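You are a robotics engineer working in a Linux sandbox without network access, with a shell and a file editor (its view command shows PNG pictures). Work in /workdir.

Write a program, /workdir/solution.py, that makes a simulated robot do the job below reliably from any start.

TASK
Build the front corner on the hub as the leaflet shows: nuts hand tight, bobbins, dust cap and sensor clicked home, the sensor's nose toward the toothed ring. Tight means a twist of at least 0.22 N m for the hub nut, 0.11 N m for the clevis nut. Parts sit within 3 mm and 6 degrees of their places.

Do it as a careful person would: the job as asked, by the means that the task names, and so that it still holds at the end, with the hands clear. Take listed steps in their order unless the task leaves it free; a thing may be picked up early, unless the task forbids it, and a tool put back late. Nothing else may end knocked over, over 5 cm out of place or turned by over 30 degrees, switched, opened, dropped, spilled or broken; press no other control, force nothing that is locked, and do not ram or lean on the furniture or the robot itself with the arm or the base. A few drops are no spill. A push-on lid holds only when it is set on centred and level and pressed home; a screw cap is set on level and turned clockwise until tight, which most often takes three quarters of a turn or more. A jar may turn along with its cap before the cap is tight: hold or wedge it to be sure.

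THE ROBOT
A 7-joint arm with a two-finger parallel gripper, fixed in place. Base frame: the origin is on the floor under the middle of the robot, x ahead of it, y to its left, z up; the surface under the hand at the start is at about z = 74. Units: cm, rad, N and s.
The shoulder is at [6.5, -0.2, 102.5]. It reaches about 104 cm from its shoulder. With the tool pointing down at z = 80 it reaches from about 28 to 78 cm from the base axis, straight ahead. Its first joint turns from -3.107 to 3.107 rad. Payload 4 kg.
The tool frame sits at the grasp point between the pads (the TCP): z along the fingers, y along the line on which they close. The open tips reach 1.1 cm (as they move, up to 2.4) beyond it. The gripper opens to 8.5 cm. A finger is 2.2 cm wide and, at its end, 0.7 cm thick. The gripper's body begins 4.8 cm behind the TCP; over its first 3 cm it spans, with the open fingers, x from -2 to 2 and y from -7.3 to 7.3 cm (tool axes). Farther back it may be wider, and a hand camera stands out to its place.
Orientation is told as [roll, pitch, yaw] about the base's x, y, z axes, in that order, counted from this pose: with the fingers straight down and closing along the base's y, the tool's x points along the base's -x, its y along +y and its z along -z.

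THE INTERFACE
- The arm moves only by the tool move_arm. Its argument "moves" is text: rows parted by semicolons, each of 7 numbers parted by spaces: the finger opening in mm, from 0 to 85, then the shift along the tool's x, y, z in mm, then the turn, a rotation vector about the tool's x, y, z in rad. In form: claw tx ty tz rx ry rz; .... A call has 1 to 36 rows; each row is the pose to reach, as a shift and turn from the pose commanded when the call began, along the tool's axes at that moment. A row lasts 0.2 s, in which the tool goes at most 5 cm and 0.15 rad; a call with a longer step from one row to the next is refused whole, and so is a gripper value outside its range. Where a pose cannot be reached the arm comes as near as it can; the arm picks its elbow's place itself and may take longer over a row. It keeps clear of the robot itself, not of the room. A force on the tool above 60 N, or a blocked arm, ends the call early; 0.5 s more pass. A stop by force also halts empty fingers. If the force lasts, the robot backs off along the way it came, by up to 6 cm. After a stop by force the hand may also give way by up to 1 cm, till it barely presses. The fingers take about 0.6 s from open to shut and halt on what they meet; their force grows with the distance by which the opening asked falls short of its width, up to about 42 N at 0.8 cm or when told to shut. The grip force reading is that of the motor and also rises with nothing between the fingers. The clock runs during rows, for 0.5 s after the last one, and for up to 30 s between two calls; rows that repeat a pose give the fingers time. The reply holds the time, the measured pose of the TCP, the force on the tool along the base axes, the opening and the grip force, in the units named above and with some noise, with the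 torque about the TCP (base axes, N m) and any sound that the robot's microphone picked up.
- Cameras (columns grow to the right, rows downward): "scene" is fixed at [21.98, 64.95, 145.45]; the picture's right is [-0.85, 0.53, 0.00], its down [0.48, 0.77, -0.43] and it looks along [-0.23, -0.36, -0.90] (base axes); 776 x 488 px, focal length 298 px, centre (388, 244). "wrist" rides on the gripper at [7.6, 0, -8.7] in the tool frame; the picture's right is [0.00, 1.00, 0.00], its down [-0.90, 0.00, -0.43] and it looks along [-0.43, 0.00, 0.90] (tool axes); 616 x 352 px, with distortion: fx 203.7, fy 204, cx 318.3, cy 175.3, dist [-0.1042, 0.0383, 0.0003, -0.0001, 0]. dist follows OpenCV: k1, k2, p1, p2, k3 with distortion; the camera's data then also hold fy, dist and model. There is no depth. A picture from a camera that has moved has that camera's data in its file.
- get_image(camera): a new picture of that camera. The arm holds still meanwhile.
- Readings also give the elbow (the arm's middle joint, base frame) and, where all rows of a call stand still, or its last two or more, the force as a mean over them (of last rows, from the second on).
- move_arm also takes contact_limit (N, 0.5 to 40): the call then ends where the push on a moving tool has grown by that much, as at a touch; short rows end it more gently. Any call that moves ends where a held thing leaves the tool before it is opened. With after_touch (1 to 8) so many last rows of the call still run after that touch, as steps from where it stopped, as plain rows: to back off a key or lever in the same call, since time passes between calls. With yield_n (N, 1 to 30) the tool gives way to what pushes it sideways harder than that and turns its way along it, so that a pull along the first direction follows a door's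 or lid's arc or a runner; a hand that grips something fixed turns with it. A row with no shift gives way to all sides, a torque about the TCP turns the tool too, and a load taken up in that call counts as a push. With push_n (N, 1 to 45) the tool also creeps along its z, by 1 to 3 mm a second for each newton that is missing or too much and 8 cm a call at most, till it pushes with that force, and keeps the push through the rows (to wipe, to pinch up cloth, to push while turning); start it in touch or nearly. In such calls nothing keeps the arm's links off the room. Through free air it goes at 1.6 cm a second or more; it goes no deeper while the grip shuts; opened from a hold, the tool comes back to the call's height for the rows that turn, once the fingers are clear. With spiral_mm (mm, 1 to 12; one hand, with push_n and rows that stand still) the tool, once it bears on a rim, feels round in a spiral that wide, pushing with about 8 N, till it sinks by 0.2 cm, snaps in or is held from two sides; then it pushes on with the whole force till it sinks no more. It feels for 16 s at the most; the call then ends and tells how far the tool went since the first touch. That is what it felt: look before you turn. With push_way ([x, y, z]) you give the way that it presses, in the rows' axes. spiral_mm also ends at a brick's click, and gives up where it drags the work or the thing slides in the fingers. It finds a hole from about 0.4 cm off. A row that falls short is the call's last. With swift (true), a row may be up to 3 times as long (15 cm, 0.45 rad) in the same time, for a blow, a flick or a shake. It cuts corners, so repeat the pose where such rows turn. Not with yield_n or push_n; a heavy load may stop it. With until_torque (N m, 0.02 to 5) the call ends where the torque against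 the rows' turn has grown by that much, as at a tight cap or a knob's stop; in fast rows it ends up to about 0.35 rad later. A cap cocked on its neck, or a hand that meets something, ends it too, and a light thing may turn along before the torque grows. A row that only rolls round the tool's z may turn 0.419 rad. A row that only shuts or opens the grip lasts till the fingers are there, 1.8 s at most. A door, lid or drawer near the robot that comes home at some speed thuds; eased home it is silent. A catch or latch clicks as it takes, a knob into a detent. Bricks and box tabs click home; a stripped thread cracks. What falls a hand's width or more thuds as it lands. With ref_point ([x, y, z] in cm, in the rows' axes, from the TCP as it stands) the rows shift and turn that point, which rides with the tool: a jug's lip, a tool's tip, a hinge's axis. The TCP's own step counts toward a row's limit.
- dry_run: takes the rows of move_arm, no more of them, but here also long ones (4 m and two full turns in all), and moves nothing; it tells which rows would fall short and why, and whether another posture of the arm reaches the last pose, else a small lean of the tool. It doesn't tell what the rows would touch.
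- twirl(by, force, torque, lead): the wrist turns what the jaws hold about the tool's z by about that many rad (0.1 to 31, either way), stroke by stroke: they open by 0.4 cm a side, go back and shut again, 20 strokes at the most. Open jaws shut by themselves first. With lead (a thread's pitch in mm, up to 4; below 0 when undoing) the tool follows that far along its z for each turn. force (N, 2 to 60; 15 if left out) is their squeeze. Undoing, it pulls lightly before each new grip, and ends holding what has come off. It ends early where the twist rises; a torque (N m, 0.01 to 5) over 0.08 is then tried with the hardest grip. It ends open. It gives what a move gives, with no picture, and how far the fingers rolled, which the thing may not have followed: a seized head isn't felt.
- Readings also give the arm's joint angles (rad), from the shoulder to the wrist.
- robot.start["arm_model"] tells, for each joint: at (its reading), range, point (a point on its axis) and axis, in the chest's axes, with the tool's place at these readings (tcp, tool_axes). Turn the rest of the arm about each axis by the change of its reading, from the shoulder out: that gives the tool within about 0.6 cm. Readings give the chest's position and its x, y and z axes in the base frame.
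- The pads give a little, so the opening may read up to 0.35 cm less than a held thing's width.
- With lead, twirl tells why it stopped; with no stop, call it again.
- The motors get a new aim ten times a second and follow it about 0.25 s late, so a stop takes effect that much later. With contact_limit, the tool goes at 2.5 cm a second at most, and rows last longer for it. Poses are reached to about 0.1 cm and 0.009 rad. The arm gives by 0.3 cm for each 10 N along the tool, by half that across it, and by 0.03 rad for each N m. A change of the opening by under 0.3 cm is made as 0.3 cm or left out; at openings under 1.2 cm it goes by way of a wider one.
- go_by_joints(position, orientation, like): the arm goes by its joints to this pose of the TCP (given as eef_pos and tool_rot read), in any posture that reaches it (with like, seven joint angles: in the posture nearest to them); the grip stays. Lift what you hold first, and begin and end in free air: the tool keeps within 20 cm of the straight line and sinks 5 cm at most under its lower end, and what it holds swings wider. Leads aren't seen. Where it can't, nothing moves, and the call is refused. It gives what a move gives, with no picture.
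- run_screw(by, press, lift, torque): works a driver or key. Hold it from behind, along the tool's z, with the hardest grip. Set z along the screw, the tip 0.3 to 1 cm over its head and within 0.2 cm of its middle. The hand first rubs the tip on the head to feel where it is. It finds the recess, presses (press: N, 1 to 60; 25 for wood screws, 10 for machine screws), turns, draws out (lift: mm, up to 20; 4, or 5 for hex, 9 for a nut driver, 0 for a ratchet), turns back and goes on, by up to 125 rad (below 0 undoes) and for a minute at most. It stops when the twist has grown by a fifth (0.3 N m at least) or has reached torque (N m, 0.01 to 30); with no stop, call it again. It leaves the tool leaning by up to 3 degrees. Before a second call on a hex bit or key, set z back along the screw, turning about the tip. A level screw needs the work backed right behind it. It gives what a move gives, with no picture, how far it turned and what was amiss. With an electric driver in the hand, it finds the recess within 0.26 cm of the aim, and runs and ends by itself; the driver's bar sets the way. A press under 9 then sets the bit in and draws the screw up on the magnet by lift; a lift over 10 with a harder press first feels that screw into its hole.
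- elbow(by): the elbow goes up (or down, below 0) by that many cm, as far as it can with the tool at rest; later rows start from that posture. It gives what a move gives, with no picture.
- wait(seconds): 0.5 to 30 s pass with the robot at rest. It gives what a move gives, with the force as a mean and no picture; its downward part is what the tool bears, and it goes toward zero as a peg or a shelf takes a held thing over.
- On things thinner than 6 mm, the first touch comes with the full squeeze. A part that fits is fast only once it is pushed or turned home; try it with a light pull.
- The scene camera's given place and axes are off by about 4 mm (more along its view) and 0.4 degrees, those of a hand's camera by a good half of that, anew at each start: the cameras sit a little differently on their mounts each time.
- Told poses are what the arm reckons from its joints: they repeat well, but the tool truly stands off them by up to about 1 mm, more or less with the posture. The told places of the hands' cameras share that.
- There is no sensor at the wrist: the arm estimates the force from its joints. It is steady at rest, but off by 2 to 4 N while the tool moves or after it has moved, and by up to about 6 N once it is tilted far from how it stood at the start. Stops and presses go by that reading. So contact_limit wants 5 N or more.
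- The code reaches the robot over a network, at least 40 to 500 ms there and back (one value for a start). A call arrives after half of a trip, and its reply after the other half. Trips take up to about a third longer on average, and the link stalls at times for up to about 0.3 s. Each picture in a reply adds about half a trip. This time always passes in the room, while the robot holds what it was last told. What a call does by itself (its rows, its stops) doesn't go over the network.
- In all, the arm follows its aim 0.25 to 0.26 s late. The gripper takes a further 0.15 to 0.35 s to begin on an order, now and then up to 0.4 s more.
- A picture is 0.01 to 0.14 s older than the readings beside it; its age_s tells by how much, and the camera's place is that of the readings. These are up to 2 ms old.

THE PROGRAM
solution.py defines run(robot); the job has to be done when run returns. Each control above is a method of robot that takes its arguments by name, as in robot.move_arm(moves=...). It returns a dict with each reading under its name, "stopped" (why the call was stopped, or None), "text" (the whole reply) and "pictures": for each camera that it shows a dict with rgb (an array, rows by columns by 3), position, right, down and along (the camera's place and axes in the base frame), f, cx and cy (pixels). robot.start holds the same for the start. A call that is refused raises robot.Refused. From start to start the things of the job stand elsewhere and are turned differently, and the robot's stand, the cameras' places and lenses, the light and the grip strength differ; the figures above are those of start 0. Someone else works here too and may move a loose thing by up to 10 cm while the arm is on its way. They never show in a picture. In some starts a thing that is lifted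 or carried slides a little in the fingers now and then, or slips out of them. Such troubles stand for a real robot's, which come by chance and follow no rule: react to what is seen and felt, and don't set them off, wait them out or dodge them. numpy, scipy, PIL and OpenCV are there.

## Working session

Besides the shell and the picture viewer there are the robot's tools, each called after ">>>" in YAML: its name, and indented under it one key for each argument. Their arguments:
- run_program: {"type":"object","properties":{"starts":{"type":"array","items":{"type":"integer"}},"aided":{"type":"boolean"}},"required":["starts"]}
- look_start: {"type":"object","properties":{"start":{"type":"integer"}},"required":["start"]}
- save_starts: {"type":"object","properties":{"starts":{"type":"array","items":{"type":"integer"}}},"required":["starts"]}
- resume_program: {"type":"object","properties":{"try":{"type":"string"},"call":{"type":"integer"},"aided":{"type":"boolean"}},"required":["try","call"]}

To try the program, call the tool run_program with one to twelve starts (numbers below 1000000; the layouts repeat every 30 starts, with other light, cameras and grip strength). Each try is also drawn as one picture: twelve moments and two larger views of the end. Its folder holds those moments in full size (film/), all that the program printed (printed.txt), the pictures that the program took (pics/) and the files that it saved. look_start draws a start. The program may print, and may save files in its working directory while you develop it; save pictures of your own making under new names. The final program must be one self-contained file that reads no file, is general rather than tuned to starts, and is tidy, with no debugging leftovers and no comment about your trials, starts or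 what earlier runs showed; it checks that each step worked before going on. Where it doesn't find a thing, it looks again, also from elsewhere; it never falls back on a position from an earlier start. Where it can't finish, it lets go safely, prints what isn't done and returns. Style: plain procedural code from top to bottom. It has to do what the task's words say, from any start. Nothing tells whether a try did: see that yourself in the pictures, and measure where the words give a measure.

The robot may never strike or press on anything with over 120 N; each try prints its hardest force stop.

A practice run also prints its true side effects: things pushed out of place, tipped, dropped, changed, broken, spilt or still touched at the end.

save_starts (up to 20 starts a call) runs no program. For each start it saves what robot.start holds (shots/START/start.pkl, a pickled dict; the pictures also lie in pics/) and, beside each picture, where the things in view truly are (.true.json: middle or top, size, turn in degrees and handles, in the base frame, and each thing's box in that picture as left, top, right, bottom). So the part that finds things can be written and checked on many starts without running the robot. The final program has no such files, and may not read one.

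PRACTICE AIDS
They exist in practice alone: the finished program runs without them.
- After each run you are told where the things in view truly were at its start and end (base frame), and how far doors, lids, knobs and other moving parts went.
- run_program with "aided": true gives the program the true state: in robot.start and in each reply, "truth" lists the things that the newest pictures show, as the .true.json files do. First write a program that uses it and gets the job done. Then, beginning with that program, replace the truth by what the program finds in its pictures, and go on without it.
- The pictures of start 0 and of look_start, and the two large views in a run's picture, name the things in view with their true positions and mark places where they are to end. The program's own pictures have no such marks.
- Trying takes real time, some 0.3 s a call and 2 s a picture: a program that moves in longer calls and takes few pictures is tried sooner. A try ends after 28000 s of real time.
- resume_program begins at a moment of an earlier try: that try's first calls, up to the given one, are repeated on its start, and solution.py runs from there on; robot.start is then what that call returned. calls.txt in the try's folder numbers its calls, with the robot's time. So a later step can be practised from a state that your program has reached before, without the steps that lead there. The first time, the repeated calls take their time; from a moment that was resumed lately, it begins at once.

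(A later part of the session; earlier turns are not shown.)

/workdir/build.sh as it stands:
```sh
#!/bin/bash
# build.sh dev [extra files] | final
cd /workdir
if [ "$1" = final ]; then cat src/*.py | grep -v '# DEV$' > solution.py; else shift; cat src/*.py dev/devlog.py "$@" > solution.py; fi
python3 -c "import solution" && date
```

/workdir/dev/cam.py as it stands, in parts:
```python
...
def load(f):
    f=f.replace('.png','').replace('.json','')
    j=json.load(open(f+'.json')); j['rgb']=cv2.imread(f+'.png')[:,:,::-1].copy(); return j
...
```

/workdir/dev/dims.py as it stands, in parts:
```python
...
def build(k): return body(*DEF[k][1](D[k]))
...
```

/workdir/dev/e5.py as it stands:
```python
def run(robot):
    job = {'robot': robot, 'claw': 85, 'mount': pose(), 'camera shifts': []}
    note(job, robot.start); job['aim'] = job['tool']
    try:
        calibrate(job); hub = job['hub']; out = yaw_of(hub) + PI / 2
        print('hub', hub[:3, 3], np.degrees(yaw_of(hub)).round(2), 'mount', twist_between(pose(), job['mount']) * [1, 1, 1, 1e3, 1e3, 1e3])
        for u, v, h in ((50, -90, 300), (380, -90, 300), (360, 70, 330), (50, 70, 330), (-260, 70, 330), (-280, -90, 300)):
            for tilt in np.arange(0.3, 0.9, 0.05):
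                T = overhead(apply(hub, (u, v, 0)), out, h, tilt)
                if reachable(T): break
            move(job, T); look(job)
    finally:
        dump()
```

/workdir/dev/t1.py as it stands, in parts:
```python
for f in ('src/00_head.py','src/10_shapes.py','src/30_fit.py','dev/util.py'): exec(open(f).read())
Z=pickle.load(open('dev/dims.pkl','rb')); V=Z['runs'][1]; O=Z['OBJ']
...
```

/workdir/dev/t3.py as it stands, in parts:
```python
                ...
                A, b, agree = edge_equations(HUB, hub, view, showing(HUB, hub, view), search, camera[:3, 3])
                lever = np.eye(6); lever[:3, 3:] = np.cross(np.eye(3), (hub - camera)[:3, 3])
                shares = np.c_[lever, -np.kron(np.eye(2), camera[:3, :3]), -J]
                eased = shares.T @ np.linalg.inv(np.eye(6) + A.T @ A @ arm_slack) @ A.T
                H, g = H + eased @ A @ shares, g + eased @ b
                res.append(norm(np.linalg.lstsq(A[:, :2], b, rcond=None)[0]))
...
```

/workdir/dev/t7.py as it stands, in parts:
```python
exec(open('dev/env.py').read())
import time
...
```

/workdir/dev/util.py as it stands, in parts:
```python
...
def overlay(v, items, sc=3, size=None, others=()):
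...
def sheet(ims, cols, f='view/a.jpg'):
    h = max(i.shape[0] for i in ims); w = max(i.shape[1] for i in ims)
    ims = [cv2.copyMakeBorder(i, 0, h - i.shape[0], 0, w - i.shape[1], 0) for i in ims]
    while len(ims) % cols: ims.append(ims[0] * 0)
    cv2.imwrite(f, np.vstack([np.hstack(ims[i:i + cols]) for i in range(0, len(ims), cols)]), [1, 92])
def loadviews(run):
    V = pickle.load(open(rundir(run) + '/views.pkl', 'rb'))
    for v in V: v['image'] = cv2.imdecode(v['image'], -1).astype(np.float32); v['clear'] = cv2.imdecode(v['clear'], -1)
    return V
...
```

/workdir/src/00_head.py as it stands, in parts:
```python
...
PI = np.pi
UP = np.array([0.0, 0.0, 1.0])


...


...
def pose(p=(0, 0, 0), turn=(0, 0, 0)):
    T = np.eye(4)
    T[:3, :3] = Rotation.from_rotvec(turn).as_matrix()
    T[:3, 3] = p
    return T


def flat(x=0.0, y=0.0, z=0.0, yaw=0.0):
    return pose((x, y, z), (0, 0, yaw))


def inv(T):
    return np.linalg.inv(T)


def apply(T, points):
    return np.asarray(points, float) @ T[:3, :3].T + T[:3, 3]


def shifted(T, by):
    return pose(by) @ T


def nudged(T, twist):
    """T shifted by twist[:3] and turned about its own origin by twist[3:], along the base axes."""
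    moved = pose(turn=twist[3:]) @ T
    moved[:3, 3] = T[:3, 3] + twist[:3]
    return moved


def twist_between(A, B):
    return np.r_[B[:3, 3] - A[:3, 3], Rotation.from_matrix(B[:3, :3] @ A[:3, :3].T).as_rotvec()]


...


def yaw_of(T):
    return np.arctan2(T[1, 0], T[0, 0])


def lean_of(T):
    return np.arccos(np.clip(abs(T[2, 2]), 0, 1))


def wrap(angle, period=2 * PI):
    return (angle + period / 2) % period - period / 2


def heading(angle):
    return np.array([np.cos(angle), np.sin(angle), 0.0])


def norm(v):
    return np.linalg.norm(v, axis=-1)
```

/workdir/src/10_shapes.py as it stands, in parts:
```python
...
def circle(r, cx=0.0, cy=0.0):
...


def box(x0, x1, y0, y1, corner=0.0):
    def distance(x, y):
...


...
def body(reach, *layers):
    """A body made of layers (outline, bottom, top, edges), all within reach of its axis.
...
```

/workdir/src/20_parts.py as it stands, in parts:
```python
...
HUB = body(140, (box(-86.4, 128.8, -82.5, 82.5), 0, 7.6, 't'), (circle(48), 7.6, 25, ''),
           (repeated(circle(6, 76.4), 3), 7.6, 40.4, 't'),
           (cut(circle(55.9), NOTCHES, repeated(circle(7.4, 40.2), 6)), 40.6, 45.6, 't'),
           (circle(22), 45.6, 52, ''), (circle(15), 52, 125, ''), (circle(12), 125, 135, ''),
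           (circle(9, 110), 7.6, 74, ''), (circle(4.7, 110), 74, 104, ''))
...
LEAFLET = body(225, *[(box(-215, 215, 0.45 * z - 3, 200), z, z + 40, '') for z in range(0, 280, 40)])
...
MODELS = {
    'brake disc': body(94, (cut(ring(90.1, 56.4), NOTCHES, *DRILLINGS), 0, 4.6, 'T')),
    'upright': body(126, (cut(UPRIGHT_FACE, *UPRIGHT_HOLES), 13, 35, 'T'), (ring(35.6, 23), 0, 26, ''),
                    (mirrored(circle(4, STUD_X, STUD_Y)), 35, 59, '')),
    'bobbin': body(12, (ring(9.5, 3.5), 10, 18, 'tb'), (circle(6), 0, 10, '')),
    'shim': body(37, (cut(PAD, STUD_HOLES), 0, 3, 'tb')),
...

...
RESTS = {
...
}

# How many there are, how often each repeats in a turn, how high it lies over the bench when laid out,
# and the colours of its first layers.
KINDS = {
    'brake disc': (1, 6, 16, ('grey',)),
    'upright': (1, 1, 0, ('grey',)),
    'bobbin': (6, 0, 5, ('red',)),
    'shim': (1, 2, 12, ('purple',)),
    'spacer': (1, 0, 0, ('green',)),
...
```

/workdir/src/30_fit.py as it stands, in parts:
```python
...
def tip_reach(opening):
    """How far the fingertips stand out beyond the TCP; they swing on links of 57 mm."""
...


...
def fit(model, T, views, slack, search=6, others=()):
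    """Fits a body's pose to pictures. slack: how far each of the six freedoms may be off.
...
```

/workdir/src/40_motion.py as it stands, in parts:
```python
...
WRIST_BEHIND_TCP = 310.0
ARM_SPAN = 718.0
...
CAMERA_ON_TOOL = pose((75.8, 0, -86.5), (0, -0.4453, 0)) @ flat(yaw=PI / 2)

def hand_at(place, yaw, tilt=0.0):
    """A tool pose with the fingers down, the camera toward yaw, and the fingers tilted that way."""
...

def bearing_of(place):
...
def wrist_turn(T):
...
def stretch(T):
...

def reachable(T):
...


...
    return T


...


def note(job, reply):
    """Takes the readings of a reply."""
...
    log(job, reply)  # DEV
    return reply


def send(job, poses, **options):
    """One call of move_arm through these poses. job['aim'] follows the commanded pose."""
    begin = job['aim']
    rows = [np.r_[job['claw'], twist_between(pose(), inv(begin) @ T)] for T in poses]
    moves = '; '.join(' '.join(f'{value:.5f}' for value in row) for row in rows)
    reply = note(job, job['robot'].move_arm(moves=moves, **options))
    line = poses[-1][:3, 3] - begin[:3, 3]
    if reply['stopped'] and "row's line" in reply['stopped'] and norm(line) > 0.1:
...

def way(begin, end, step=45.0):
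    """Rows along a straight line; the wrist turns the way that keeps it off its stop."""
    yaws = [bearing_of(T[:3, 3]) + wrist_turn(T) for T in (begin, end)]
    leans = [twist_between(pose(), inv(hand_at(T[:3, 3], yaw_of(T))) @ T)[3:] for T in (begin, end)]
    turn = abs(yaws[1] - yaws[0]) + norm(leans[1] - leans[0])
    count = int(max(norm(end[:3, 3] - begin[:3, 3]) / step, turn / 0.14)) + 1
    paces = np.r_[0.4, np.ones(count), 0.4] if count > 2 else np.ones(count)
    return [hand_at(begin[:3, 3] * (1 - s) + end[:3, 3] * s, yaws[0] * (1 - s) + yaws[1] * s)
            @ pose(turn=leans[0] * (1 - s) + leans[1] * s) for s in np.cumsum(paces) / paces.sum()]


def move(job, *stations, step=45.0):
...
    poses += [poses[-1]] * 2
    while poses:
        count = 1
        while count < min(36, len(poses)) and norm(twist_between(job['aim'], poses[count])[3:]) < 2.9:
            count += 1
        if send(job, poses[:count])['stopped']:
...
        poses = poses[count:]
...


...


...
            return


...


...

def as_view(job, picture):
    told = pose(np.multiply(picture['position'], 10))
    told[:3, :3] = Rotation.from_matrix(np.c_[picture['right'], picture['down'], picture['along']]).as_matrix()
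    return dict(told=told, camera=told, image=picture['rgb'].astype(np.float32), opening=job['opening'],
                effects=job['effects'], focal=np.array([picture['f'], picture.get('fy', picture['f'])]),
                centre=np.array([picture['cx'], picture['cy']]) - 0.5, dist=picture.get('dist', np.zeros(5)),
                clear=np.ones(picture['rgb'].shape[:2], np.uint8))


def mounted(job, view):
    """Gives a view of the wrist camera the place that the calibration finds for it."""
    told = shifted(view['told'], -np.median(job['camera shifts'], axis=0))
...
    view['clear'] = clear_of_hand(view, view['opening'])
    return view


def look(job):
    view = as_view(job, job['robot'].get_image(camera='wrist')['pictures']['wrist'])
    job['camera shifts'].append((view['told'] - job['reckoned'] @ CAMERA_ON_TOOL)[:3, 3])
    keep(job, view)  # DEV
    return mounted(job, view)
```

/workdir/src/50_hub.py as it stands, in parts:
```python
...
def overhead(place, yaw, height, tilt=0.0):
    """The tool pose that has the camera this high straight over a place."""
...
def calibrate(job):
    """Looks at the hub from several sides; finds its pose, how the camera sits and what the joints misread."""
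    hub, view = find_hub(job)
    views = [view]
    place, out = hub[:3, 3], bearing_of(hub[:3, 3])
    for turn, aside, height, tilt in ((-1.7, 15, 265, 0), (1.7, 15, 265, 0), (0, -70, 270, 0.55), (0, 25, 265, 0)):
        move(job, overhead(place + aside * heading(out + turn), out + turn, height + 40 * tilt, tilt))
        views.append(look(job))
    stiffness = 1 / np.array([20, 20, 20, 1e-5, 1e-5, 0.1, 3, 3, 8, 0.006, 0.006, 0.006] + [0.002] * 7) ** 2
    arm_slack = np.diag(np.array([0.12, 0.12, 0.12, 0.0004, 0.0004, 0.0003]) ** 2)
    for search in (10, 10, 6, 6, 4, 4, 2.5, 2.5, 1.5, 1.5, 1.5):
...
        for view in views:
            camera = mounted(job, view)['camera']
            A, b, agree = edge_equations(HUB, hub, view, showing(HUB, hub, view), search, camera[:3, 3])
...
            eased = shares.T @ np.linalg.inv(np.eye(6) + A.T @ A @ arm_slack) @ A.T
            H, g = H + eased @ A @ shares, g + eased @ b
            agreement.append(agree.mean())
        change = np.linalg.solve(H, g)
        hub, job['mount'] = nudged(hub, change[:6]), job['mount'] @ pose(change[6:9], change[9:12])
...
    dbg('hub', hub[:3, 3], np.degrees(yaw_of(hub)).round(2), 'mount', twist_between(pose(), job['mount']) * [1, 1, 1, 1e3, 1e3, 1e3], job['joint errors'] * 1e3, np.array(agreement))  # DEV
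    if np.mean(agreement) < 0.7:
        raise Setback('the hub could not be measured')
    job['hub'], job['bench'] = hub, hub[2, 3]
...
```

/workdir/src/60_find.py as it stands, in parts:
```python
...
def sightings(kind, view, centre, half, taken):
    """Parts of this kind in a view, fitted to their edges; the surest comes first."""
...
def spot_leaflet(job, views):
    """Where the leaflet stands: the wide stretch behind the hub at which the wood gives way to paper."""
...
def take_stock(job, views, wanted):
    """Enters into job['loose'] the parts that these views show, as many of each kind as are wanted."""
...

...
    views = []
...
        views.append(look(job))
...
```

```bash
cd /workdir
python3 - <<'EOF'
s = open('src/40_motion.py').read()
a, b = s.index('def reachable(T)'), s.index('def way(')
s = s[:a] + '''def reachable(T):
    return 290 < stretch(T) < ARM_SPAN and abs(wrist_turn(T)) < 2.6


def within_reach(T):
    """The pose, leant toward the robot about the TCP as far as the arm's span demands."""
    while stretch(T) > ARM_SPAN + 2 and lean_of(T) < 1.2:
        T = nudged(T, np.r_[0, 0, 0, 0.004 * heading(bearing_of(T[:3, 3]) - PI / 2)])
    return T


def joint_effects(arm, reply):
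    """The twist of the tool for a turn of each joint."""
    link, effects = pose(np.multiply(reply['chest position'], 10)), []
    for axis, point, at, angle in zip(arm['axis'], np.multiply(arm['point'], 10), arm['at'], reply['joint angles']):
        turned = link[:3, :3] @ axis
        effects.append(np.r_[np.cross(turned, np.multiply(reply['eef_pos'], 10) - apply(link, point)), turned])
        link = link @ pose(point, np.multiply(axis, angle - at)) @ pose(-point)
    return np.transpose(effects)


def note(job, reply):
    """Takes the readings of a reply."""
    turn = Rotation.from_euler('xyz', reply['tool_rot']).as_rotvec()
    job['reckoned'] = pose(np.multiply(reply['eef_pos'], 10), turn) @ pose(turn=(0, PI, 0))
    job['effects'] = joint_effects(job['arm'], reply)
    job['tool'] = job['aim'] = nudged(job['reckoned'], job['effects'] @ job['joint errors'])
    job['opening'], job['reply'] = reply['width'] * 10, reply
    log(job, reply)  # DEV
    return reply


def send(job, poses, **options):
    """One call of move_arm through these poses. job['aim'] follows the commanded pose."""
    begin = job['aim']
    rows = [np.r_[job['claw'], twist_between(pose(), inv(begin) @ T)] for T in poses]
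    moves = '; '.join(' '.join(f'{value:.5f}' for value in row) for row in rows)
    reply = note(job, job['robot'].move_arm(moves=moves, **options))
    line = poses[-1][:3, 3] - begin[:3, 3]
    if reply['stopped'] and "row's line" in reply['stopped'] and norm(line) > 0.1:
        job['aim'] = shifted(begin, line * (line @ (job['tool'] - begin)[:3, 3]) / (line @ line))
    elif not reply['stopped'] and 'push_n' not in options:
        job['aim'] = poses[-1]
    return reply


''' + s[b:]
a, b = s.index('def move(job'), s.index('def as_view(')
s = s[:a] + '''def move(job, *stations, step=45.0):
    """Through free air, by way of these poses. The next move makes up for most of what this one misses by."""
    legs = zip((job['aim'],) + stations, stations)
    poses = [within_reach(T) for begin, end in legs for T in way(begin, end, step)]
    poses += [poses[-1]] * 2
    while poses:
        count = 1
        while count < min(36, len(poses)) and norm(twist_between(job['aim'], poses[count])[3:]) < 2.9:
            count += 1
        if send(job, poses[:count])['stopped']:
            raise Setback('the arm was stopped on its way')
        poses = poses[count:]
    scatter = np.array([0.15, 0.15, 0.15, 0.002, 0.002, 0.002])
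    job['aim'] = nudged(job['tool'], np.clip(0.4 * twist_between(job['tool'], job['aim']), -scatter, scatter))


def travel(job, goal):
    """Up, across above all that stands on the bench, and down; the hand turns well in front of the leaflet."""
    ends = [shifted(T, max(job['bench'] + CRUISE - T[2, 3], 0) * UP) for T in (job['aim'], goal)]
    outward = job['hub'][:3, 1]
    lane = [shifted(T, min(90 - (T - job['hub'])[:3, 3] @ outward, 0) * outward) for T in ends]
    move(job, ends[0], *lane, ends[1], goal)


def settle(job, goal, within):
    """Brings the tool closely over the goal, each time from above, since the arm sticks on tiny steps."""
    for _ in range(5):
        move(job, shifted(goal, 5 * UP), goal, step=6)
        dbg('    miss', twist_between(goal, job['tool']) * [1, 1, 1, 1e3, 1e3, 1e3])  # DEV
        if norm((goal - job['tool'])[:2, 3]) < within:
            return


def set_claw(job, opening):
    job['claw'] = np.clip(opening, 0, 85)
    send(job, [job['aim']] * 2)


def lower(job, depth, limit=6):
    """Straight down by so much, or to a touch. Tells whether something was touched."""
    count = int(depth / 10) + 1
    poses = [shifted(job['aim'], -depth * (row + 1) / count * UP) for row in range(count)]
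    return bool(send(job, poses, contact_limit=limit)['stopped'])


''' + s[b:]
s = s.replace("opening=job['opening'],\n", "opening=job['opening'],\n                effects=job['effects'],")
s = s.replace("effects=job['effects'],                focal", "effects=job['effects'], focal")
s = s.replace("""    view['tool'], view['camera'] = told @ inv(CAMERA_ON_TOOL), told @ job['mount']
""", """    view['tool'] = nudged(told @ inv(CAMERA_ON_TOOL), view['effects'] @ job['joint errors'])
    view['camera'] = view['tool'] @ CAMERA_ON_TOOL @ job['mount']
""")
s = s.replace("view['told'] - job['tool'] @ CAMERA_ON_TOOL", "view['told'] - job['reckoned'] @ CAMERA_ON_TOOL")
s = s.replace("ARM_SPAN = 718.0\n", "ARM_SPAN = 718.0\nCRUISE = 200.0\n")
open('src/40_motion.py', 'w').write(s)

s = open('src/50_hub.py').read()
s = s.replace('''class Unfinished(Exception):
    """The job cannot go on."""


''', '').replace('Unfinished', 'Setback').replace("        job['aim'] = job['tool']\n", '')
s = s.replace('finds its pose and how the camera sits on its mount."""', 'finds its pose, how the camera sits and what the joints misread."""')
s = s.replace("0.006, 0.006, 0.006]) ** 2", "0.006, 0.006, 0.006] + [0.002] * 7) ** 2").replace("[0.2, 0.2, 0.2, 0.0005, 0.0005, 0.0003]", "[0.12, 0.12, 0.12, 0.0004, 0.0004, 0.0003]")
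s = s.replace("""        H, g = np.diag(stiffness), -stiffness * np.r_[np.zeros(6), twist_between(pose(), job['mount'])]
        agreement = []
""", """        H, agreement = np.diag(stiffness), []
        g = -stiffness * np.r_[np.zeros(6), twist_between(pose(), job['mount']), job['joint errors']]
""")
s = s.replace("""            lever = np.eye(6)
            lever[:3, 3:] = np.cross(np.eye(3), (hub - camera)[:3, 3])
            shares = np.c_[lever, -np.kron(np.eye(2), camera[:3, :3])]
""", """            shares = np.c_[lever(hub, camera), -np.kron(np.eye(2), camera[:3, :3]),
                           -lever(view['tool'], camera) @ view['effects']]
""")
s = s.replace("pose(change[6:9], change[9:])\n", "pose(change[6:9], change[9:12])\n        job['joint errors'] = job['joint errors'] + change[12:]\n")
s = s.replace("np.array(agreement))  # DEV", "job['joint errors'] * 1e3, np.array(agreement))  # DEV")
s = s.replace("    return [mounted(job, view) for view in views]\n", "    note(job, job['reply'])\n    CALLS[0] -= 1  # DEV\n")
open('src/50_hub.py', 'w').write(s)

s = open('src/00_head.py').read()
s = s.replace('''UP = np.array([0.0, 0.0, 1.0])
''', '''UP = np.array([0.0, 0.0, 1.0])


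class Setback(Exception):
    """A step did not work out."""
''')
s = s.replace('''def yaw_of(T):''', '''def lever(A, B):
    """Takes a twist about the origin of A to the same twist about the origin of B."""
    return np.block([[np.eye(3), np.cross(np.eye(3), (A - B)[:3, 3])], [np.zeros((3, 3)), np.eye(3)]])


def yaw_of(T):''')
open('src/00_head.py', 'w').write(s)

s = open('src/60_find.py').read()
s += '''
def survey(job, shift=0.0):
    """Pictures of the whole bench around the hub."""
    views = []
    near = [(along, -110, 290, 0.15) for along in (-280, 50, 380)]
    far = [(along, 80, 330, 0.45) for along in (380, 50, -280)]
    for along, outward, height, tilt in near + far:
        place = apply(job['hub'], (along + shift, outward, 0))
        move(job, overhead(place, yaw_of(job['hub']) + PI / 2, height, tilt))
        views.append(look(job))
    return views

'''
open('src/60_find.py', 'w').write(s)
EOF
cat > src/70_pick.py <<'EOF'

# ---------------------------------------------------------------- taking a part

# The width between the pads, the height of the fingertips over the part's underside, and the
# directions, in the part's frame, in which the camera's side of the hand may point.
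ANY_WAY, ON_FLATS, LENGTHWISE = range(0, 360, 15), range(30, 360, 60), (0, 180)
GRIPS = {
    'brake disc': (33.7, 1.0, range(0, 360, 30)),
    'upright': (71.3, 17, [way + aside for way in LENGTHWISE for aside in (0, -15, 15, -30, 30)]),
    'bobbin': (19, 11.5, ANY_WAY),
    'shim': (66, -3, LENGTHWISE),
    'spacer': (38.7, 2, ANY_WAY),
    'hub nut': (41, 2, ON_FLATS),
    'dust cap': (32, 2, ANY_WAY),
    'clevis': (66, 2, LENGTHWISE),
    'seal ring': (50, 1.5, ANY_WAY),
    'toothed ring': (56, 2, ANY_WAY),
    'bearing': (55, 2, ANY_WAY),
    'sensor': (15.8, 16, LENGTHWISE),
    'clevis nut': (13.8, 2, ON_FLATS),
}
DISC_BAND = 73.25


def hand_points(opening):
    """Points on the fingers, their links, the palm and the camera, in the tool's frame."""
    half, tip = opening / 2, tip_reach(opening)
    bars = [(11, half, tip), (11, half + 8, tip), (11, half + 10, tip - 12), (11, half + 13, tip - 24),
            (14, half + 16, tip - 38), (14, half + 31, tip - 48), (14, half / 2 + 49, tip / 2 - 60), (14, 67, -72),
            (20, 0, -52), (20, 18, -52), (38, 0, -80), (30, 30, -80), (45, 0, -130)]
    points = [(front * x, side * y, z) for x, y, z in bars for front in (-1, 0, 1) for side in (-1, 1)]
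    return np.array(points + [(x, y, -74) for x in (55, 78, 100) for y in range(-44, 45, 22)])


def room(things, tool, opening):
    """How far the hand in this pose, and on its way down to it, stays from these bodies, up to 12 mm."""
    points, least = apply(tool, hand_points(opening)), 12.0
    for model, T in things:
        if norm((T - tool)[:2, 3]) < 1.5 * model['reach'] + 130:
            x, y, z = apply(inv(T), points).T
            for shape, _, top, _ in model['layers']:
                least = np.min(shape(x, y)[z < top + 0.5], initial=least)
    return least


def grips_on(kind, T):
    """The tool poses that grip a part: upright where the arm reaches, else tilted about the closing line."""
    width, tips, ways = GRIPS[kind]
    for yaw in np.radians(ways):
        middle = flat(*T[:3, 3], yaw_of(T) + yaw) @ flat(y=DISC_BAND * (kind == 'brake disc'))
        for tilt in np.arange(0, 0.8, 0.03):
            corner = tips + 11 * np.sin(tilt)
            tool = middle @ hand_at((5 * np.tan(tilt), 0, corner), 0, tilt) @ flat(z=-tip_reach(width))
            if reachable(tool):
                yield tool
                break


def seated(kind, seat, held):
    """The tool poses that put a part, held like this, on its seat."""
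    repeats = KINDS[kind][1] or 24
    return [seat @ flat(yaw=2 * PI * k / repeats) @ inv(held) for k in range(repeats)]


def awkwardness(job, tool, opening, things):
    cramped = 12 - room(things, tool, opening)
    return (abs(wrist_turn(tool)) ** 2 / 3 + 6 * lean_of(tool) + cramped ** 2 / 12
            + 100 * (not reachable(tool)) + 30 * (cramped > 12))


def obstacles(job, part=None):
    loose = [(MODELS[other['kind']], other['pose']) for other in job['loose'] if other is not part]
    return job['fixtures'] + job['rests'] + loose


def plan_seating(job, kind, seat, held):
    """The least awkward tool pose that seats a held part, and how awkward it is."""
    tools = sorted(seated(kind, seat, held), key=lambda tool: abs(wrist_turn(tool)))
    best = np.inf, None
    for tool in tools:
        if abs(wrist_turn(tool)) ** 2 / 3 < best[0]:
            best = min(best, (awkwardness(job, tool, GRIPS[kind][0] + 4, job['fixtures']), tool), key=lambda b: b[0])
    return best


def plan_grip(job, part, seat):
    """The tool pose and the opening for taking a part so that it can also be seated."""
    kind, things, plans = part['kind'], obstacles(job, part), []
    for tool in grips_on(kind, part['pose']):
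        for play in (16, 8):
            opening = min(GRIPS[kind][0] + play, 85)
            plans.append((awkwardness(job, tool, opening, things) + 16 / play, tool, opening))
    if not plans:
        raise Setback(f'the {kind} is out of reach')
    best = np.inf, None, None
    for cost, tool, opening in sorted(plans, key=lambda plan: plan[0]):
        if cost < best[0]:
            cost += plan_seating(job, kind, seat, inv(tool) @ part['pose'])[0]
            best = min(best, (cost, tool, opening), key=lambda plan: plan[0])
    return best[1:]


def look_closely(job, part):
    """Measures a loose part anew from the present pose. Tells whether it is in sight."""
    view = look(job)
    taken = [thing for thing in obstacles(job, part) if not any(thing is rest for rest in job['rests'])]
    found = sightings(part['kind'], view, part['pose'][:3, 3], 60, taken)
    dbg('    close', part['kind'], [(round(s, 2), twist_between(part['pose'], T).round(2)) for s, T in found[:2]])  # DEV
    if not found or found[0][0] < 0.45:
        return False
    part['pose'] = found[0][1]
    view['fits'].append((part['kind'], part['pose']))  # DEV
    return True


def take(job, part, seat):
    """Grips a loose part and lifts it. Returns its pose in the tool's frame."""
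    kind = part['kind']
    tool, job['claw'] = plan_grip(job, part, seat)
    for _ in range(3):
        travel(job, shifted(tool, 55 * UP))
        if not look_closely(job, part):
            raise Setback(f'the {kind} is not where it was')
        before, (tool, job['claw']) = tool, plan_grip(job, part, seat)
        if norm((tool - before)[:3, 3]) < 10 and abs(wrap(yaw_of(tool) - yaw_of(before))) < 0.6:
            break
    move(job, shifted(tool, 45 * UP), shifted(tool, 25 * UP))
    move(job, shifted(tool, 10 * UP), step=10)
    move(job, tool, step=5)
    dbg('    miss', twist_between(tool, job['tool']) * [1, 1, 1, 1e3, 1e3, 1e3])  # DEV
    set_claw(job, 0)
    if abs(job['opening'] - GRIPS[kind][0] + 1) > 3:
        raise Setback(f'the fingers did not close well on the {kind}')
    held = inv(job['tool']) @ part['pose']
    held[1, 3] = (inv(tool) @ part['pose'])[1, 3]
    job['loose'] = [other for other in job['loose'] if other is not part]
    look(job)  # DEV
    move(job, shifted(job['aim'], 25 * UP), step=8)
    return held


def measure_held(job, kind, held):
    """The pose of the held part in the tool's frame, as a picture shows it."""
    view = look(job)
    own = dict(view, camera=inv(view['tool']) @ view['camera'])
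    seen, agreement = fit(MODELS[kind], held, [own], (2, 0.7, 0.7, 0.03, 0.03, 0.03))
    dbg('    held', kind, round(agreement, 2), twist_between(held, seen) * [1, 1, 1, 1e3, 1e3, 1e3], seen[:3, 3])  # DEV
    view['fits'].append((kind, view['tool'] @ seen))  # DEV
    return seen

EOF
cat > dev/devlog.py <<'EOF'
import pickle, sys, os, time, base64
np.set_printoptions(suppress=True, linewidth=220, precision=2, legacy='1.25')
KEPT = []; LOG = open('log.txt', 'w'); CALLS = [0]; STATES = {}
def dbg(*a): print(*a, file=LOG, flush=True)
def where():
    f = sys._getframe(2); names = []
    while f and f.f_code.co_name != 'run' and len(names) < 6:
        names.append(f.f_code.co_name); f = f.f_back
    return '<'.join([n for n in names if n not in ('note', 'send', 'look')][:2])
def log(job, r):
    known = ('clock', 'eef_pos', 'tool_rot', 'wrist_force', 'ft_torque', 'width', 'grip_force', 'joint', 'elbow:', 'chest', 'mean force')
    extra = ' | '.join(l for l in r['text'].split('\n') if not l.startswith(known))
    extra = extra.replace("the force on the tool changed by as much as was asked; the commanded pose now lies on the row's line, as far along as the tool got", 'touch')
    H = inv(job['hub']) if 'hub' in job else pose()
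    f = lambda v, n=1: ','.join(f'{x:.{n}f}' for x in v)
    dbg(f"  #{CALLS[0]} t={r['clock']:.0f} {where()} p={f(apply(H, job['tool'][:3, 3]))} w={wrist_turn(job['tool']):.2f} F={f(H[:3, :3] @ r['wrist_force'])} M={f(H[:3, :3] @ r['ft_torque'], 2)} o={r['width'] * 10:.1f} g={r['grip_force']:.0f} q3={r['joint angles'][2]:.1f} {extra}")
    CALLS[0] += 1
def keep(job, view):
    dbg(f"  #{CALLS[0]} picture {len(KEPT)} {where()}"); CALLS[0] += 1
    view['tag'] = where(); view['fits'] = []; KEPT.append(view)
def dump(job=None):
    out = [{k: (cv2.imencode('.png', x.astype(np.uint8))[1] if k in ('image', 'clear') else x) for k, x in v.items() if k not in ('tints',)} for v in KEPT]
    pickle.dump(out, open('views.pkl', 'wb')); pickle.dump(STATES, open('states.pkl', 'wb'))
def named():
    return dict(MODELS, hub=HUB, leaflet=LEAFLET, **{'rest ' + k: m for k, m in RESTS.items()})
def snap(job, name, **extra):
    ids = {id(m): k for k, m in named().items()}
    s = {k: v for k, v in job.items() if k not in ('robot', 'reply')}
    for k in ('fixtures', 'rests'): s[k] = [(ids[id(m)], T) for m, T in s[k]]
    s.update(extra); s['calls'] = CALLS[0]
    STATES[name] = pickle.dumps(s); dbg(f'== {name}: resume at call {CALLS[0] - 1}')
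def restore(robot, blob):
    job = pickle.loads(base64.b64decode(blob)); job['robot'] = robot; aim = job['aim']; CALLS[0] = job['calls'] - 1
    for k in ('fixtures', 'rests'): job[k] = [(named()[n], T) for n, T in job[k]]
    note(job, robot.start); job['aim'] = aim
    return job
EOF
python3 - <<'EOF'
s = open('/workdir/src/20_parts.py').read()
s = s.replace("# How many there are,", """# What these parts are laid out on, roughly.
RESTS = {
    'brake disc': body(100, (circle(96), -16, -1, '')),
    'bobbin': body(35, (circle(32), -5, 9, '')),
    'sensor': body(37, (circle(34), -5, 12, '')),
    'shim': body(37, (box(-22, 22, -20, 20), -12, -1, '')),
}

# How many there are,""")
open('/workdir/src/20_parts.py', 'w').write(s)
EOF
cat > dev/e6.py <<'EOF'
def begin(robot):
    job = {'robot': robot, 'claw': 85, 'mount': pose(), 'camera shifts': [], 'arm': robot.start['arm_model'], 'joint errors': np.zeros(7), 'loose': []}
    note(job, robot.start)
    calibrate(job)
    views = survey(job)
    job['fixtures'] = [(HUB, job['hub'])] + spot_leaflet(job, views[3:])
    take_stock(job, views, {k: v[0] for k, v in KINDS.items()})
    job['rests'] = [(RESTS[p['kind']], p['pose']) for p in job['loose'] if p['kind'] in RESTS]
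    return job
def run(robot):
    try:
        job = begin(robot); snap(job, 'stock')
        part = [p for p in job['loose'] if p['kind'] == 'brake disc'][0]
        seat = job['hub'] @ flat(z=40.6)
        held = take(job, part, seat)
        held = measure_held(job, 'brake disc', held)
        snap(job, 'lifted', held=held)
        tool = plan_seating(job, 'brake disc', seat, held)[1]
        travel(job, shifted(tool, 120 * UP))
        held = measure_held(job, 'brake disc', held)
        tool = plan_seating(job, 'brake disc', seat, held)[1]
        move(job, shifted(tool, 110 * UP), shifted(tool, 40 * UP))
        held = measure_held(job, 'brake disc', held)
        snap(job, 'hover', held=held)
    finally:
        dump()
EOF
cat > dev/f.py <<'EOF'
# python dev/f.py run cols idx... : fits drawn on the pictures
exec(open('dev/env.py').read())
V = loadviews(sys.argv[1]); ims = []; cols = int(sys.argv[2]); W = 1800 // max(cols, 2)
for i in [int(a) for a in sys.argv[3:]] or [i for i, v in enumerate(V) if v['fits']]:
    v = V[i]; items = [(MODELS.get(k, HUB), T) for k, T in v['fits']]
    im = overlay(v, items, None if items else W / 500, (W, W * 2 // 3))
    cv2.putText(im, f"{i} {v['tag']}", (4, 14), 0, 0.45, (0, 255, 255), 1, cv2.LINE_AA); ims.append(im)
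sheet(ims, cols)
EOF
bash build.sh dev dev/e6.py
```

```text
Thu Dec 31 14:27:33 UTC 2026
```

>>> run_program:
  starts: [0]

```text
start 0: the program crashed; ended at 86 s after 31 calls; force stops 0; side effects: none; picture: runs/010_start0/film.png
truly, at the start (base frame, cm): floating brake disc middle [22.6, 65.4, 75.8], turned -20.0 degrees; seal ring middle [12.8, 51.4, 74.4], turned -176.0 degrees; wheel bearing middle [29.4, 29.7, 74.6], turned -55.0 degrees; bearing spacer middle [22.8, 39.1, 74.7], turned 105.0 degrees; front upright middle [75.8, 32.1, 76.9], turned -79.0 degrees; wheel bearing middle [54.4, 48.0, 74.6], turned -110.0 degrees; toothed speed ring middle [38.9, 24.8, 74.5], turned -76.0 degrees; camber shim middle [68.6, 19.1, 75.3], turned 21.0 degrees; ball joint clevis middle [49.6, 12.0, 74.6], turned 87.0 degrees; drive bobbin middle [-2.0, 58.9, 75.4], turned -47.0 degrees; drive bobbin middle [0.9, 55.9, 75.4], turned -47.0 degrees; drive bobbin middle [3.8, 52.8, 75.4], turned -47.0 degrees; drive bobbin middle [1.1, 61.8, 75.4], turned -47.0 degrees; drive bobbin middle [4.0, 58.7, 75.4], turned -47.0 degrees; drive bobbin middle [6.8, 55.7, 75.4], turned -47.0 degrees; hub nut middle [43.1, 17.3, 74.6], turned -36.0 degrees
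truly, at the end (base frame, cm): floating brake disc middle [22.5, 64.9, 75.8], turned -22.0 degrees; seal ring middle [12.8, 51.4, 74.4], turned -176.0 degrees; wheel bearing middle [29.4, 29.7, 74.6], turned -55.0 degrees; bearing spacer middle [22.8, 39.1, 74.7], turned 105.0 degrees; front upright middle [75.8, 32.1, 76.9], turned -79.0 degrees; wheel bearing middle [54.4, 48.0, 74.6], turned -110.0 degrees; toothed speed ring middle [38.9, 24.8, 74.5], turned -76.0 degrees; camber shim middle [68.6, 19.1, 75.3], turned 21.0 degrees; ball joint clevis middle [49.6, 12.0, 74.6], turned 87.0 degrees; drive bobbin middle [6.8, 55.7, 75.4], turned -47.0 degrees; hub nut middle [43.1, 17.3, 74.6], turned -36.0 degrees; dust cap middle [47.8, 27.8, 74.7], turned -85.0 degrees; speed sensor middle [57.3, 31.0, 76.3], turned -75.0 degrees; clevis nut middle [60.5, 13.7, 74.5], turned -24.0 degrees; clevis nut middle [58.6, 20.2, 74.5], turned -163.0 degrees; disc rest middle [22.6, 65.4, 74.8], turned -20.0 degrees
Traceback (most recent call last):
  File "solution.py", line 946, in run
    held = take(job, part, seat)
  File "solution.py", line 883, in take
    move(job, shifted(job['aim'], 25 * UP), step=8)
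    ~~~~^^^^^^^^^^^^^^^^^^^^^^^^^^^^^^^^^^^^^^^^^^^
  File "solution.py", line 473, in move
    raise Setback('the arm was stopped on its way')
<run_path>.Setback: the arm was stopped on its way
```

```bash
cd /workdir && R=$(ls -d runs/* | tail -1); echo $R; grep -v 'survey\|calibrate' $R/log.txt | cut -c1-200; tail -3 $R/calls.txt | cut -c1-150; python3 dev/f.py $(basename $R) 3 11 12 13 14 15
```

```text
runs/010_start0
  #0 t=0 begin p=241.0,391.7,1039.3 w=2.00 F=0.0,0.0,0.0 M=0.00,0.00,0.00 o=85.2 g=0 q3=0.0 
  #1 t=6 take_posture<find_hub p=331.8,386.2,1033.2 w=0.00 F=-0.5,0.2,0.0 M=-0.09,0.12,-0.20 o=85.2 g=0 q3=0.3 
hub [374.81 446.22 740.31] -44.92 mount [ 2.78  1.21 -0.53  3.88 -2.11 -5.85] [-0.01  0.44 -0.04 -0.87 -0.46 -0.51  0.4 ] [0.87 0.84 0.9  0.86 0.87]
brake disc [(0.9, -252, 42), (0.66, -252, 41)]
upright [(0.81, 349, 188), (0.78, 349, 189), (0.11, 210, 251), (0.08, -269, 151), (0.06, -228, 167), (0.06, -633, 86), (0.06, -35, -238), (0.06, 214, 265)]
bobbin [(0.92, -339, -178), (0.91, -381, -177), (0.9, -379, -135), (0.88, -337, -136), (0.83, -295, -137), (0.83, -297, -179)]
shim [(0.97, 400, 39)]
spacer [(0.85, -65, -142), (0.63, -65, -142)]
hub nut [(0.88, 232, -152), (0.87, 232, -153)]
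dust cap [(0.87, 192, -45), (0.84, 192, -45)]
clevis [(0.83, 305, -132), (0.82, 306, -133), (0.17, 660, 43), (0.17, 660, 122), (0.12, 658, -130), (0.1, -211, -119), (0.1, 654, -67), (0.1, 96, 144)]
seal ring [(0.78, -223, -126), (0.78, -223, -126), (0.42, 150, -130), (0.39, 148, -130), (0.1, 50, -153), (0.09, 240, -151)]
toothed ring [(0.78, 149, -130), (0.77, 150, -130), (0.4, -220, -126), (0.36, -224, -126)]
bearing [(0.85, 47, -161), (0.8, 95, 143)]
sensor [(1.22, 239, 41), (0.67, 239, 41), (0.3, 249, -219), (0.27, 637, -151), (0.19, 101, 136), (0.17, 102, -222), (0.15, 220, 53), (0.15, -244, -219)]
clevis nut [(0.87, 322, -23), (0.85, 322, -23), (0.85, 381, -56), (0.83, 381, -56), (0.18, 210, 39), (0.13, -217, -230), (0.12, -276, 47), (0.12, -264, 21)]
== stock: resume at call 23
  #24 t=78 move<travel p=-314.8,80.4,97.8 w=-1.20 F=-0.7,0.3,0.3 M=-0.30,-0.03,-0.05 o=50.1 g=0 q3=0.6 
  #25 picture 11 look_closely<take
    close brake disc [(0.67, array([-0.11,  0.11,  0.25, -0.  ,  0.  , -0.  ]))]
  #26 t=80 move<take p=-314.7,80.5,67.5 w=-1.20 F=-1.3,0.9,0.4 M=-0.40,-0.23,-0.05 o=50.1 g=0 q3=0.6 
  #27 t=81 move<take p=-314.9,80.1,53.7 w=-1.20 F=0.0,1.3,-0.1 M=-0.47,0.07,0.02 o=50.1 g=0 q3=0.6 
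  #28 t=83 move<take p=-314.5,80.4,42.3 w=-1.20 F=-0.8,0.6,0.9 M=-0.22,0.04,0.03 o=50.1 g=0 q3=0.6 
    miss [ 0.31 -0.33 -0.6  -3.22  0.57  2.07]
  #29 t=85 set_claw<take p=-314.8,80.5,42.5 w=-1.20 F=0.2,-0.4,0.3 M=-0.20,0.06,0.01 o=33.3 g=41 q3=0.6 
  #30 picture 12 take
  #31 t=86 move<take p=-315.1,80.4,63.0 w=-1.20 F=-0.8,0.0,-1.2 M=-0.24,-0.10,-0.03 o=0.0 g=33 q3=0.6 stopped in row 5: the held thing left the tool; the commanded pose is now the measured one
29 85.0 s move_arm
30 85.0 s get_image
31 86.4 s move_armTraceback (most recent call last):
  File "/workdir/dev/f.py", line 5, in <module>
    v = V[i]; items = [(MODELS.get(k, HUB), T) for k, T in v['fits']]
        ~^^^
IndexError: list index out of range
```

View /workdir/view/a.jpg

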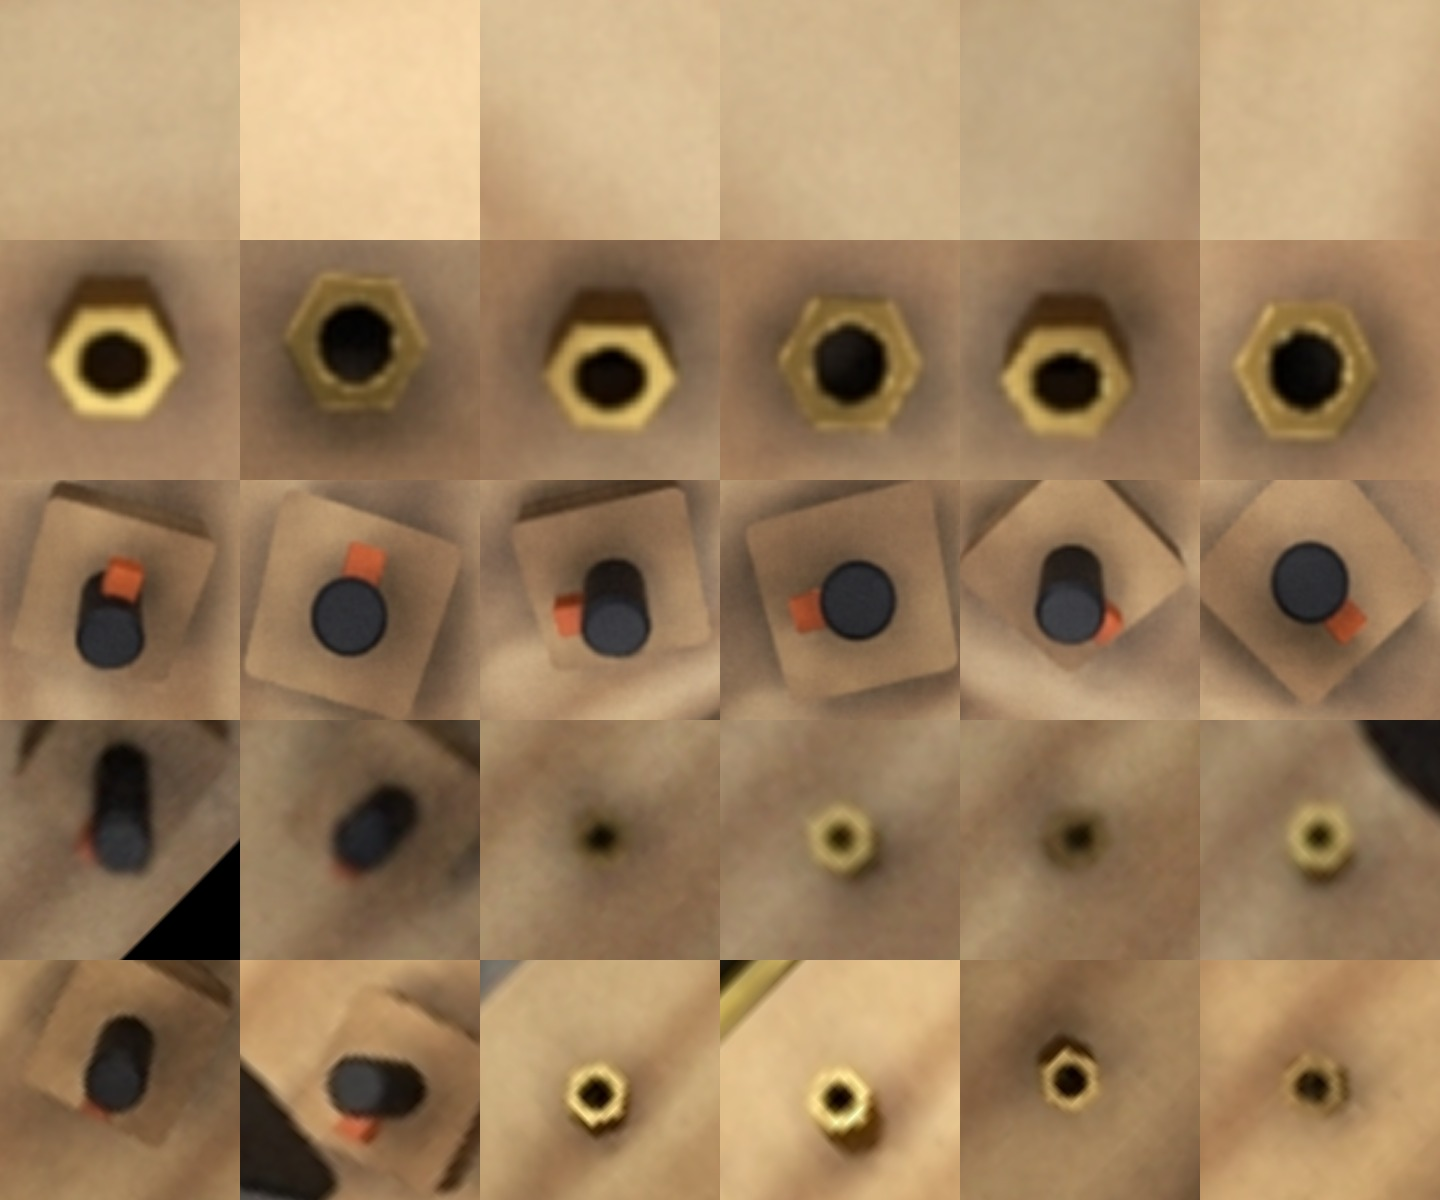

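```bash
cd /workdir && cat > dev/mk.py <<'EOF'
# python dev/mk.py run state script : solution.py that resumes from a snapshot
import sys, pickle, base64, glob, os
run = (glob.glob(f'runs/{sys.argv[1]}') or sorted(glob.glob(f'runs/{sys.argv[1]}*')))[-1]
blob = pickle.load(open(run + '/states.pkl', 'rb'))[sys.argv[2]]
open('/tmp/blob.py', 'w').write(f'BLOB = {base64.b64encode(blob)!r}\n')
os.system('bash build.sh dev /tmp/blob.py ' + ' '.join(sys.argv[3:]))
print('try', os.path.basename(run), 'call', pickle.loads(blob)['calls'] - 1)
EOF
cat > L <<'EOF'
#!/bin/bash
# L [run] : the log of a run, short
R=$(ls -d runs/$1* | tail -1); echo $R; grep -v 'survey\|calibrate\| picture ' $R/log.txt | cut -c1-${2:-260}; cat $R/printed.txt | tail -5
EOF
chmod +x L; sed -i "s/^V = loadviews(sys.argv\[1\]); ims/import os; os.path.exists('view\/a.jpg') and os.remove('view\/a.jpg')\nV = loadviews(sys.argv[1]); ims/" dev/f.py
cat > dev/e7.py <<'EOF'
def run(robot):
    job = restore(robot, BLOB)
    try:
        part = [p for p in job['loose'] if p['kind'] == 'brake disc'][0]
        seat = job['hub'] @ flat(z=40.6); job['rests'] = []
        for tips in (-13, -8, -4, -1.5):
            ways = [w for w in range(0, 360, 30) if abs(wrap(yaw_of(part['pose']) + np.radians(w + 90 + 20), PI)) < 0.26]
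            GRIPS['brake disc'] = (33.7, tips, ways); dbg('tips', tips, ways)
            held = take(job, part, seat)
            move(job, shifted(job['aim'], 25 * UP), step=8)
            view = look(job); own = dict(view, camera=inv(view['tool']) @ view['camera'])
            res = []
            for droop in np.arange(0, 0.5, 0.04):
                G = pose((0, 0, held[2, 3] - 2), (droop * np.sign(held[1, 3]), 0, 0)) @ pose((0, 0, 2 - held[2, 3])) @ held
                res.append(fit(MODELS['brake disc'], G, [own], (3, 3, 5, .1, .1, .1)))
            seen, q = max(res, key=lambda r: r[1]); view['fits'].append(('brake disc', view['tool'] @ seen))
            dbg('   ', q, twist_between(held, seen) * [1, 1, 1, 1e3, 1e3, 1e3], held[:3, 3])
            snap(job, f'lifted{tips}', held=seen)
            move(job, shifted(job['aim'], -49 * UP), step=8)
            set_claw(job, 50)
            move(job, shifted(job['aim'], 50 * UP))
    finally:
        dump()
EOF
python3 dev/mk.py 010 stock dev/e7.py
```

```text
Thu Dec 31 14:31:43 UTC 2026
try 010_start0 call 23
```

>>> resume_program:
  try: "010_start0"
  call: 23

```text
start 0: the program ran to its end; ended at 126 s after 52 calls; force stops 0; side effects: none; picture: runs/011_start0/film.png
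truly, at the start (base frame, cm): floating brake disc middle [22.6, 65.4, 75.8], turned -20.0 degrees; seal ring middle [12.8, 51.4, 74.4], turned -176.0 degrees; wheel bearing middle [29.4, 29.7, 74.6], turned -55.0 degrees; bearing spacer middle [22.8, 39.1, 74.7], turned 105.0 degrees; front upright middle [75.8, 32.1, 76.9], turned -79.0 degrees; wheel bearing middle [54.4, 48.0, 74.6], turned -110.0 degrees; toothed speed ring middle [38.9, 24.8, 74.5], turned -76.0 degrees; camber shim middle [68.6, 19.1, 75.3], turned 21.0 degrees; ball joint clevis middle [49.6, 12.0, 74.6], turned 87.0 degrees; drive bobbin middle [-2.0, 58.9, 75.4], turned -47.0 degrees; drive bobbin middle [0.9, 55.9, 75.4], turned -47.0 degrees; drive bobbin middle [3.8, 52.8, 75.4], turned -47.0 degrees; drive bobbin middle [1.1, 61.8, 75.4], turned -47.0 degrees; drive bobbin middle [4.0, 58.7, 75.4], turned -47.0 degrees; drive bobbin middle [6.8, 55.7, 75.4], turned -47.0 degrees; hub nut middle [43.1, 17.3, 74.6], turned -36.0 degrees
truly, at the end (base frame, cm): floating brake disc middle [22.6, 65.6, 75.8], turned -21.0 degrees; seal ring middle [12.8, 51.4, 74.4], turned -176.0 degrees; wheel bearing middle [29.4, 29.7, 74.6], turned -55.0 degrees; bearing spacer middle [22.8, 39.1, 74.7], turned 105.0 degrees; front upright middle [75.8, 32.1, 76.9], turned -79.0 degrees; wheel bearing middle [54.4, 48.0, 74.6], turned -110.0 degrees; toothed speed ring middle [38.9, 24.8, 74.5], turned -76.0 degrees; camber shim middle [68.6, 19.1, 75.3], turned 21.0 degrees; ball joint clevis middle [49.6, 12.0, 74.6], turned 87.0 degrees; drive bobbin middle [-2.0, 58.9, 75.4], turned -47.0 degrees; drive bobbin middle [3.8, 52.8, 75.4], turned -47.0 degrees; drive bobbin middle [1.1, 61.8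, 75.4], turned -47.0 degrees; drive bobbin middle [6.8, 55.7, 75.4], turned -47.0 degrees; hub nut middle [43.1, 17.3, 74.6], turned -36.0 degrees; dust cap middle [47.8, 27.8, 74.7], turned -85.0 degrees; speed sensor middle [57.3, 31.0, 76.3], turned -75.0 degrees
```

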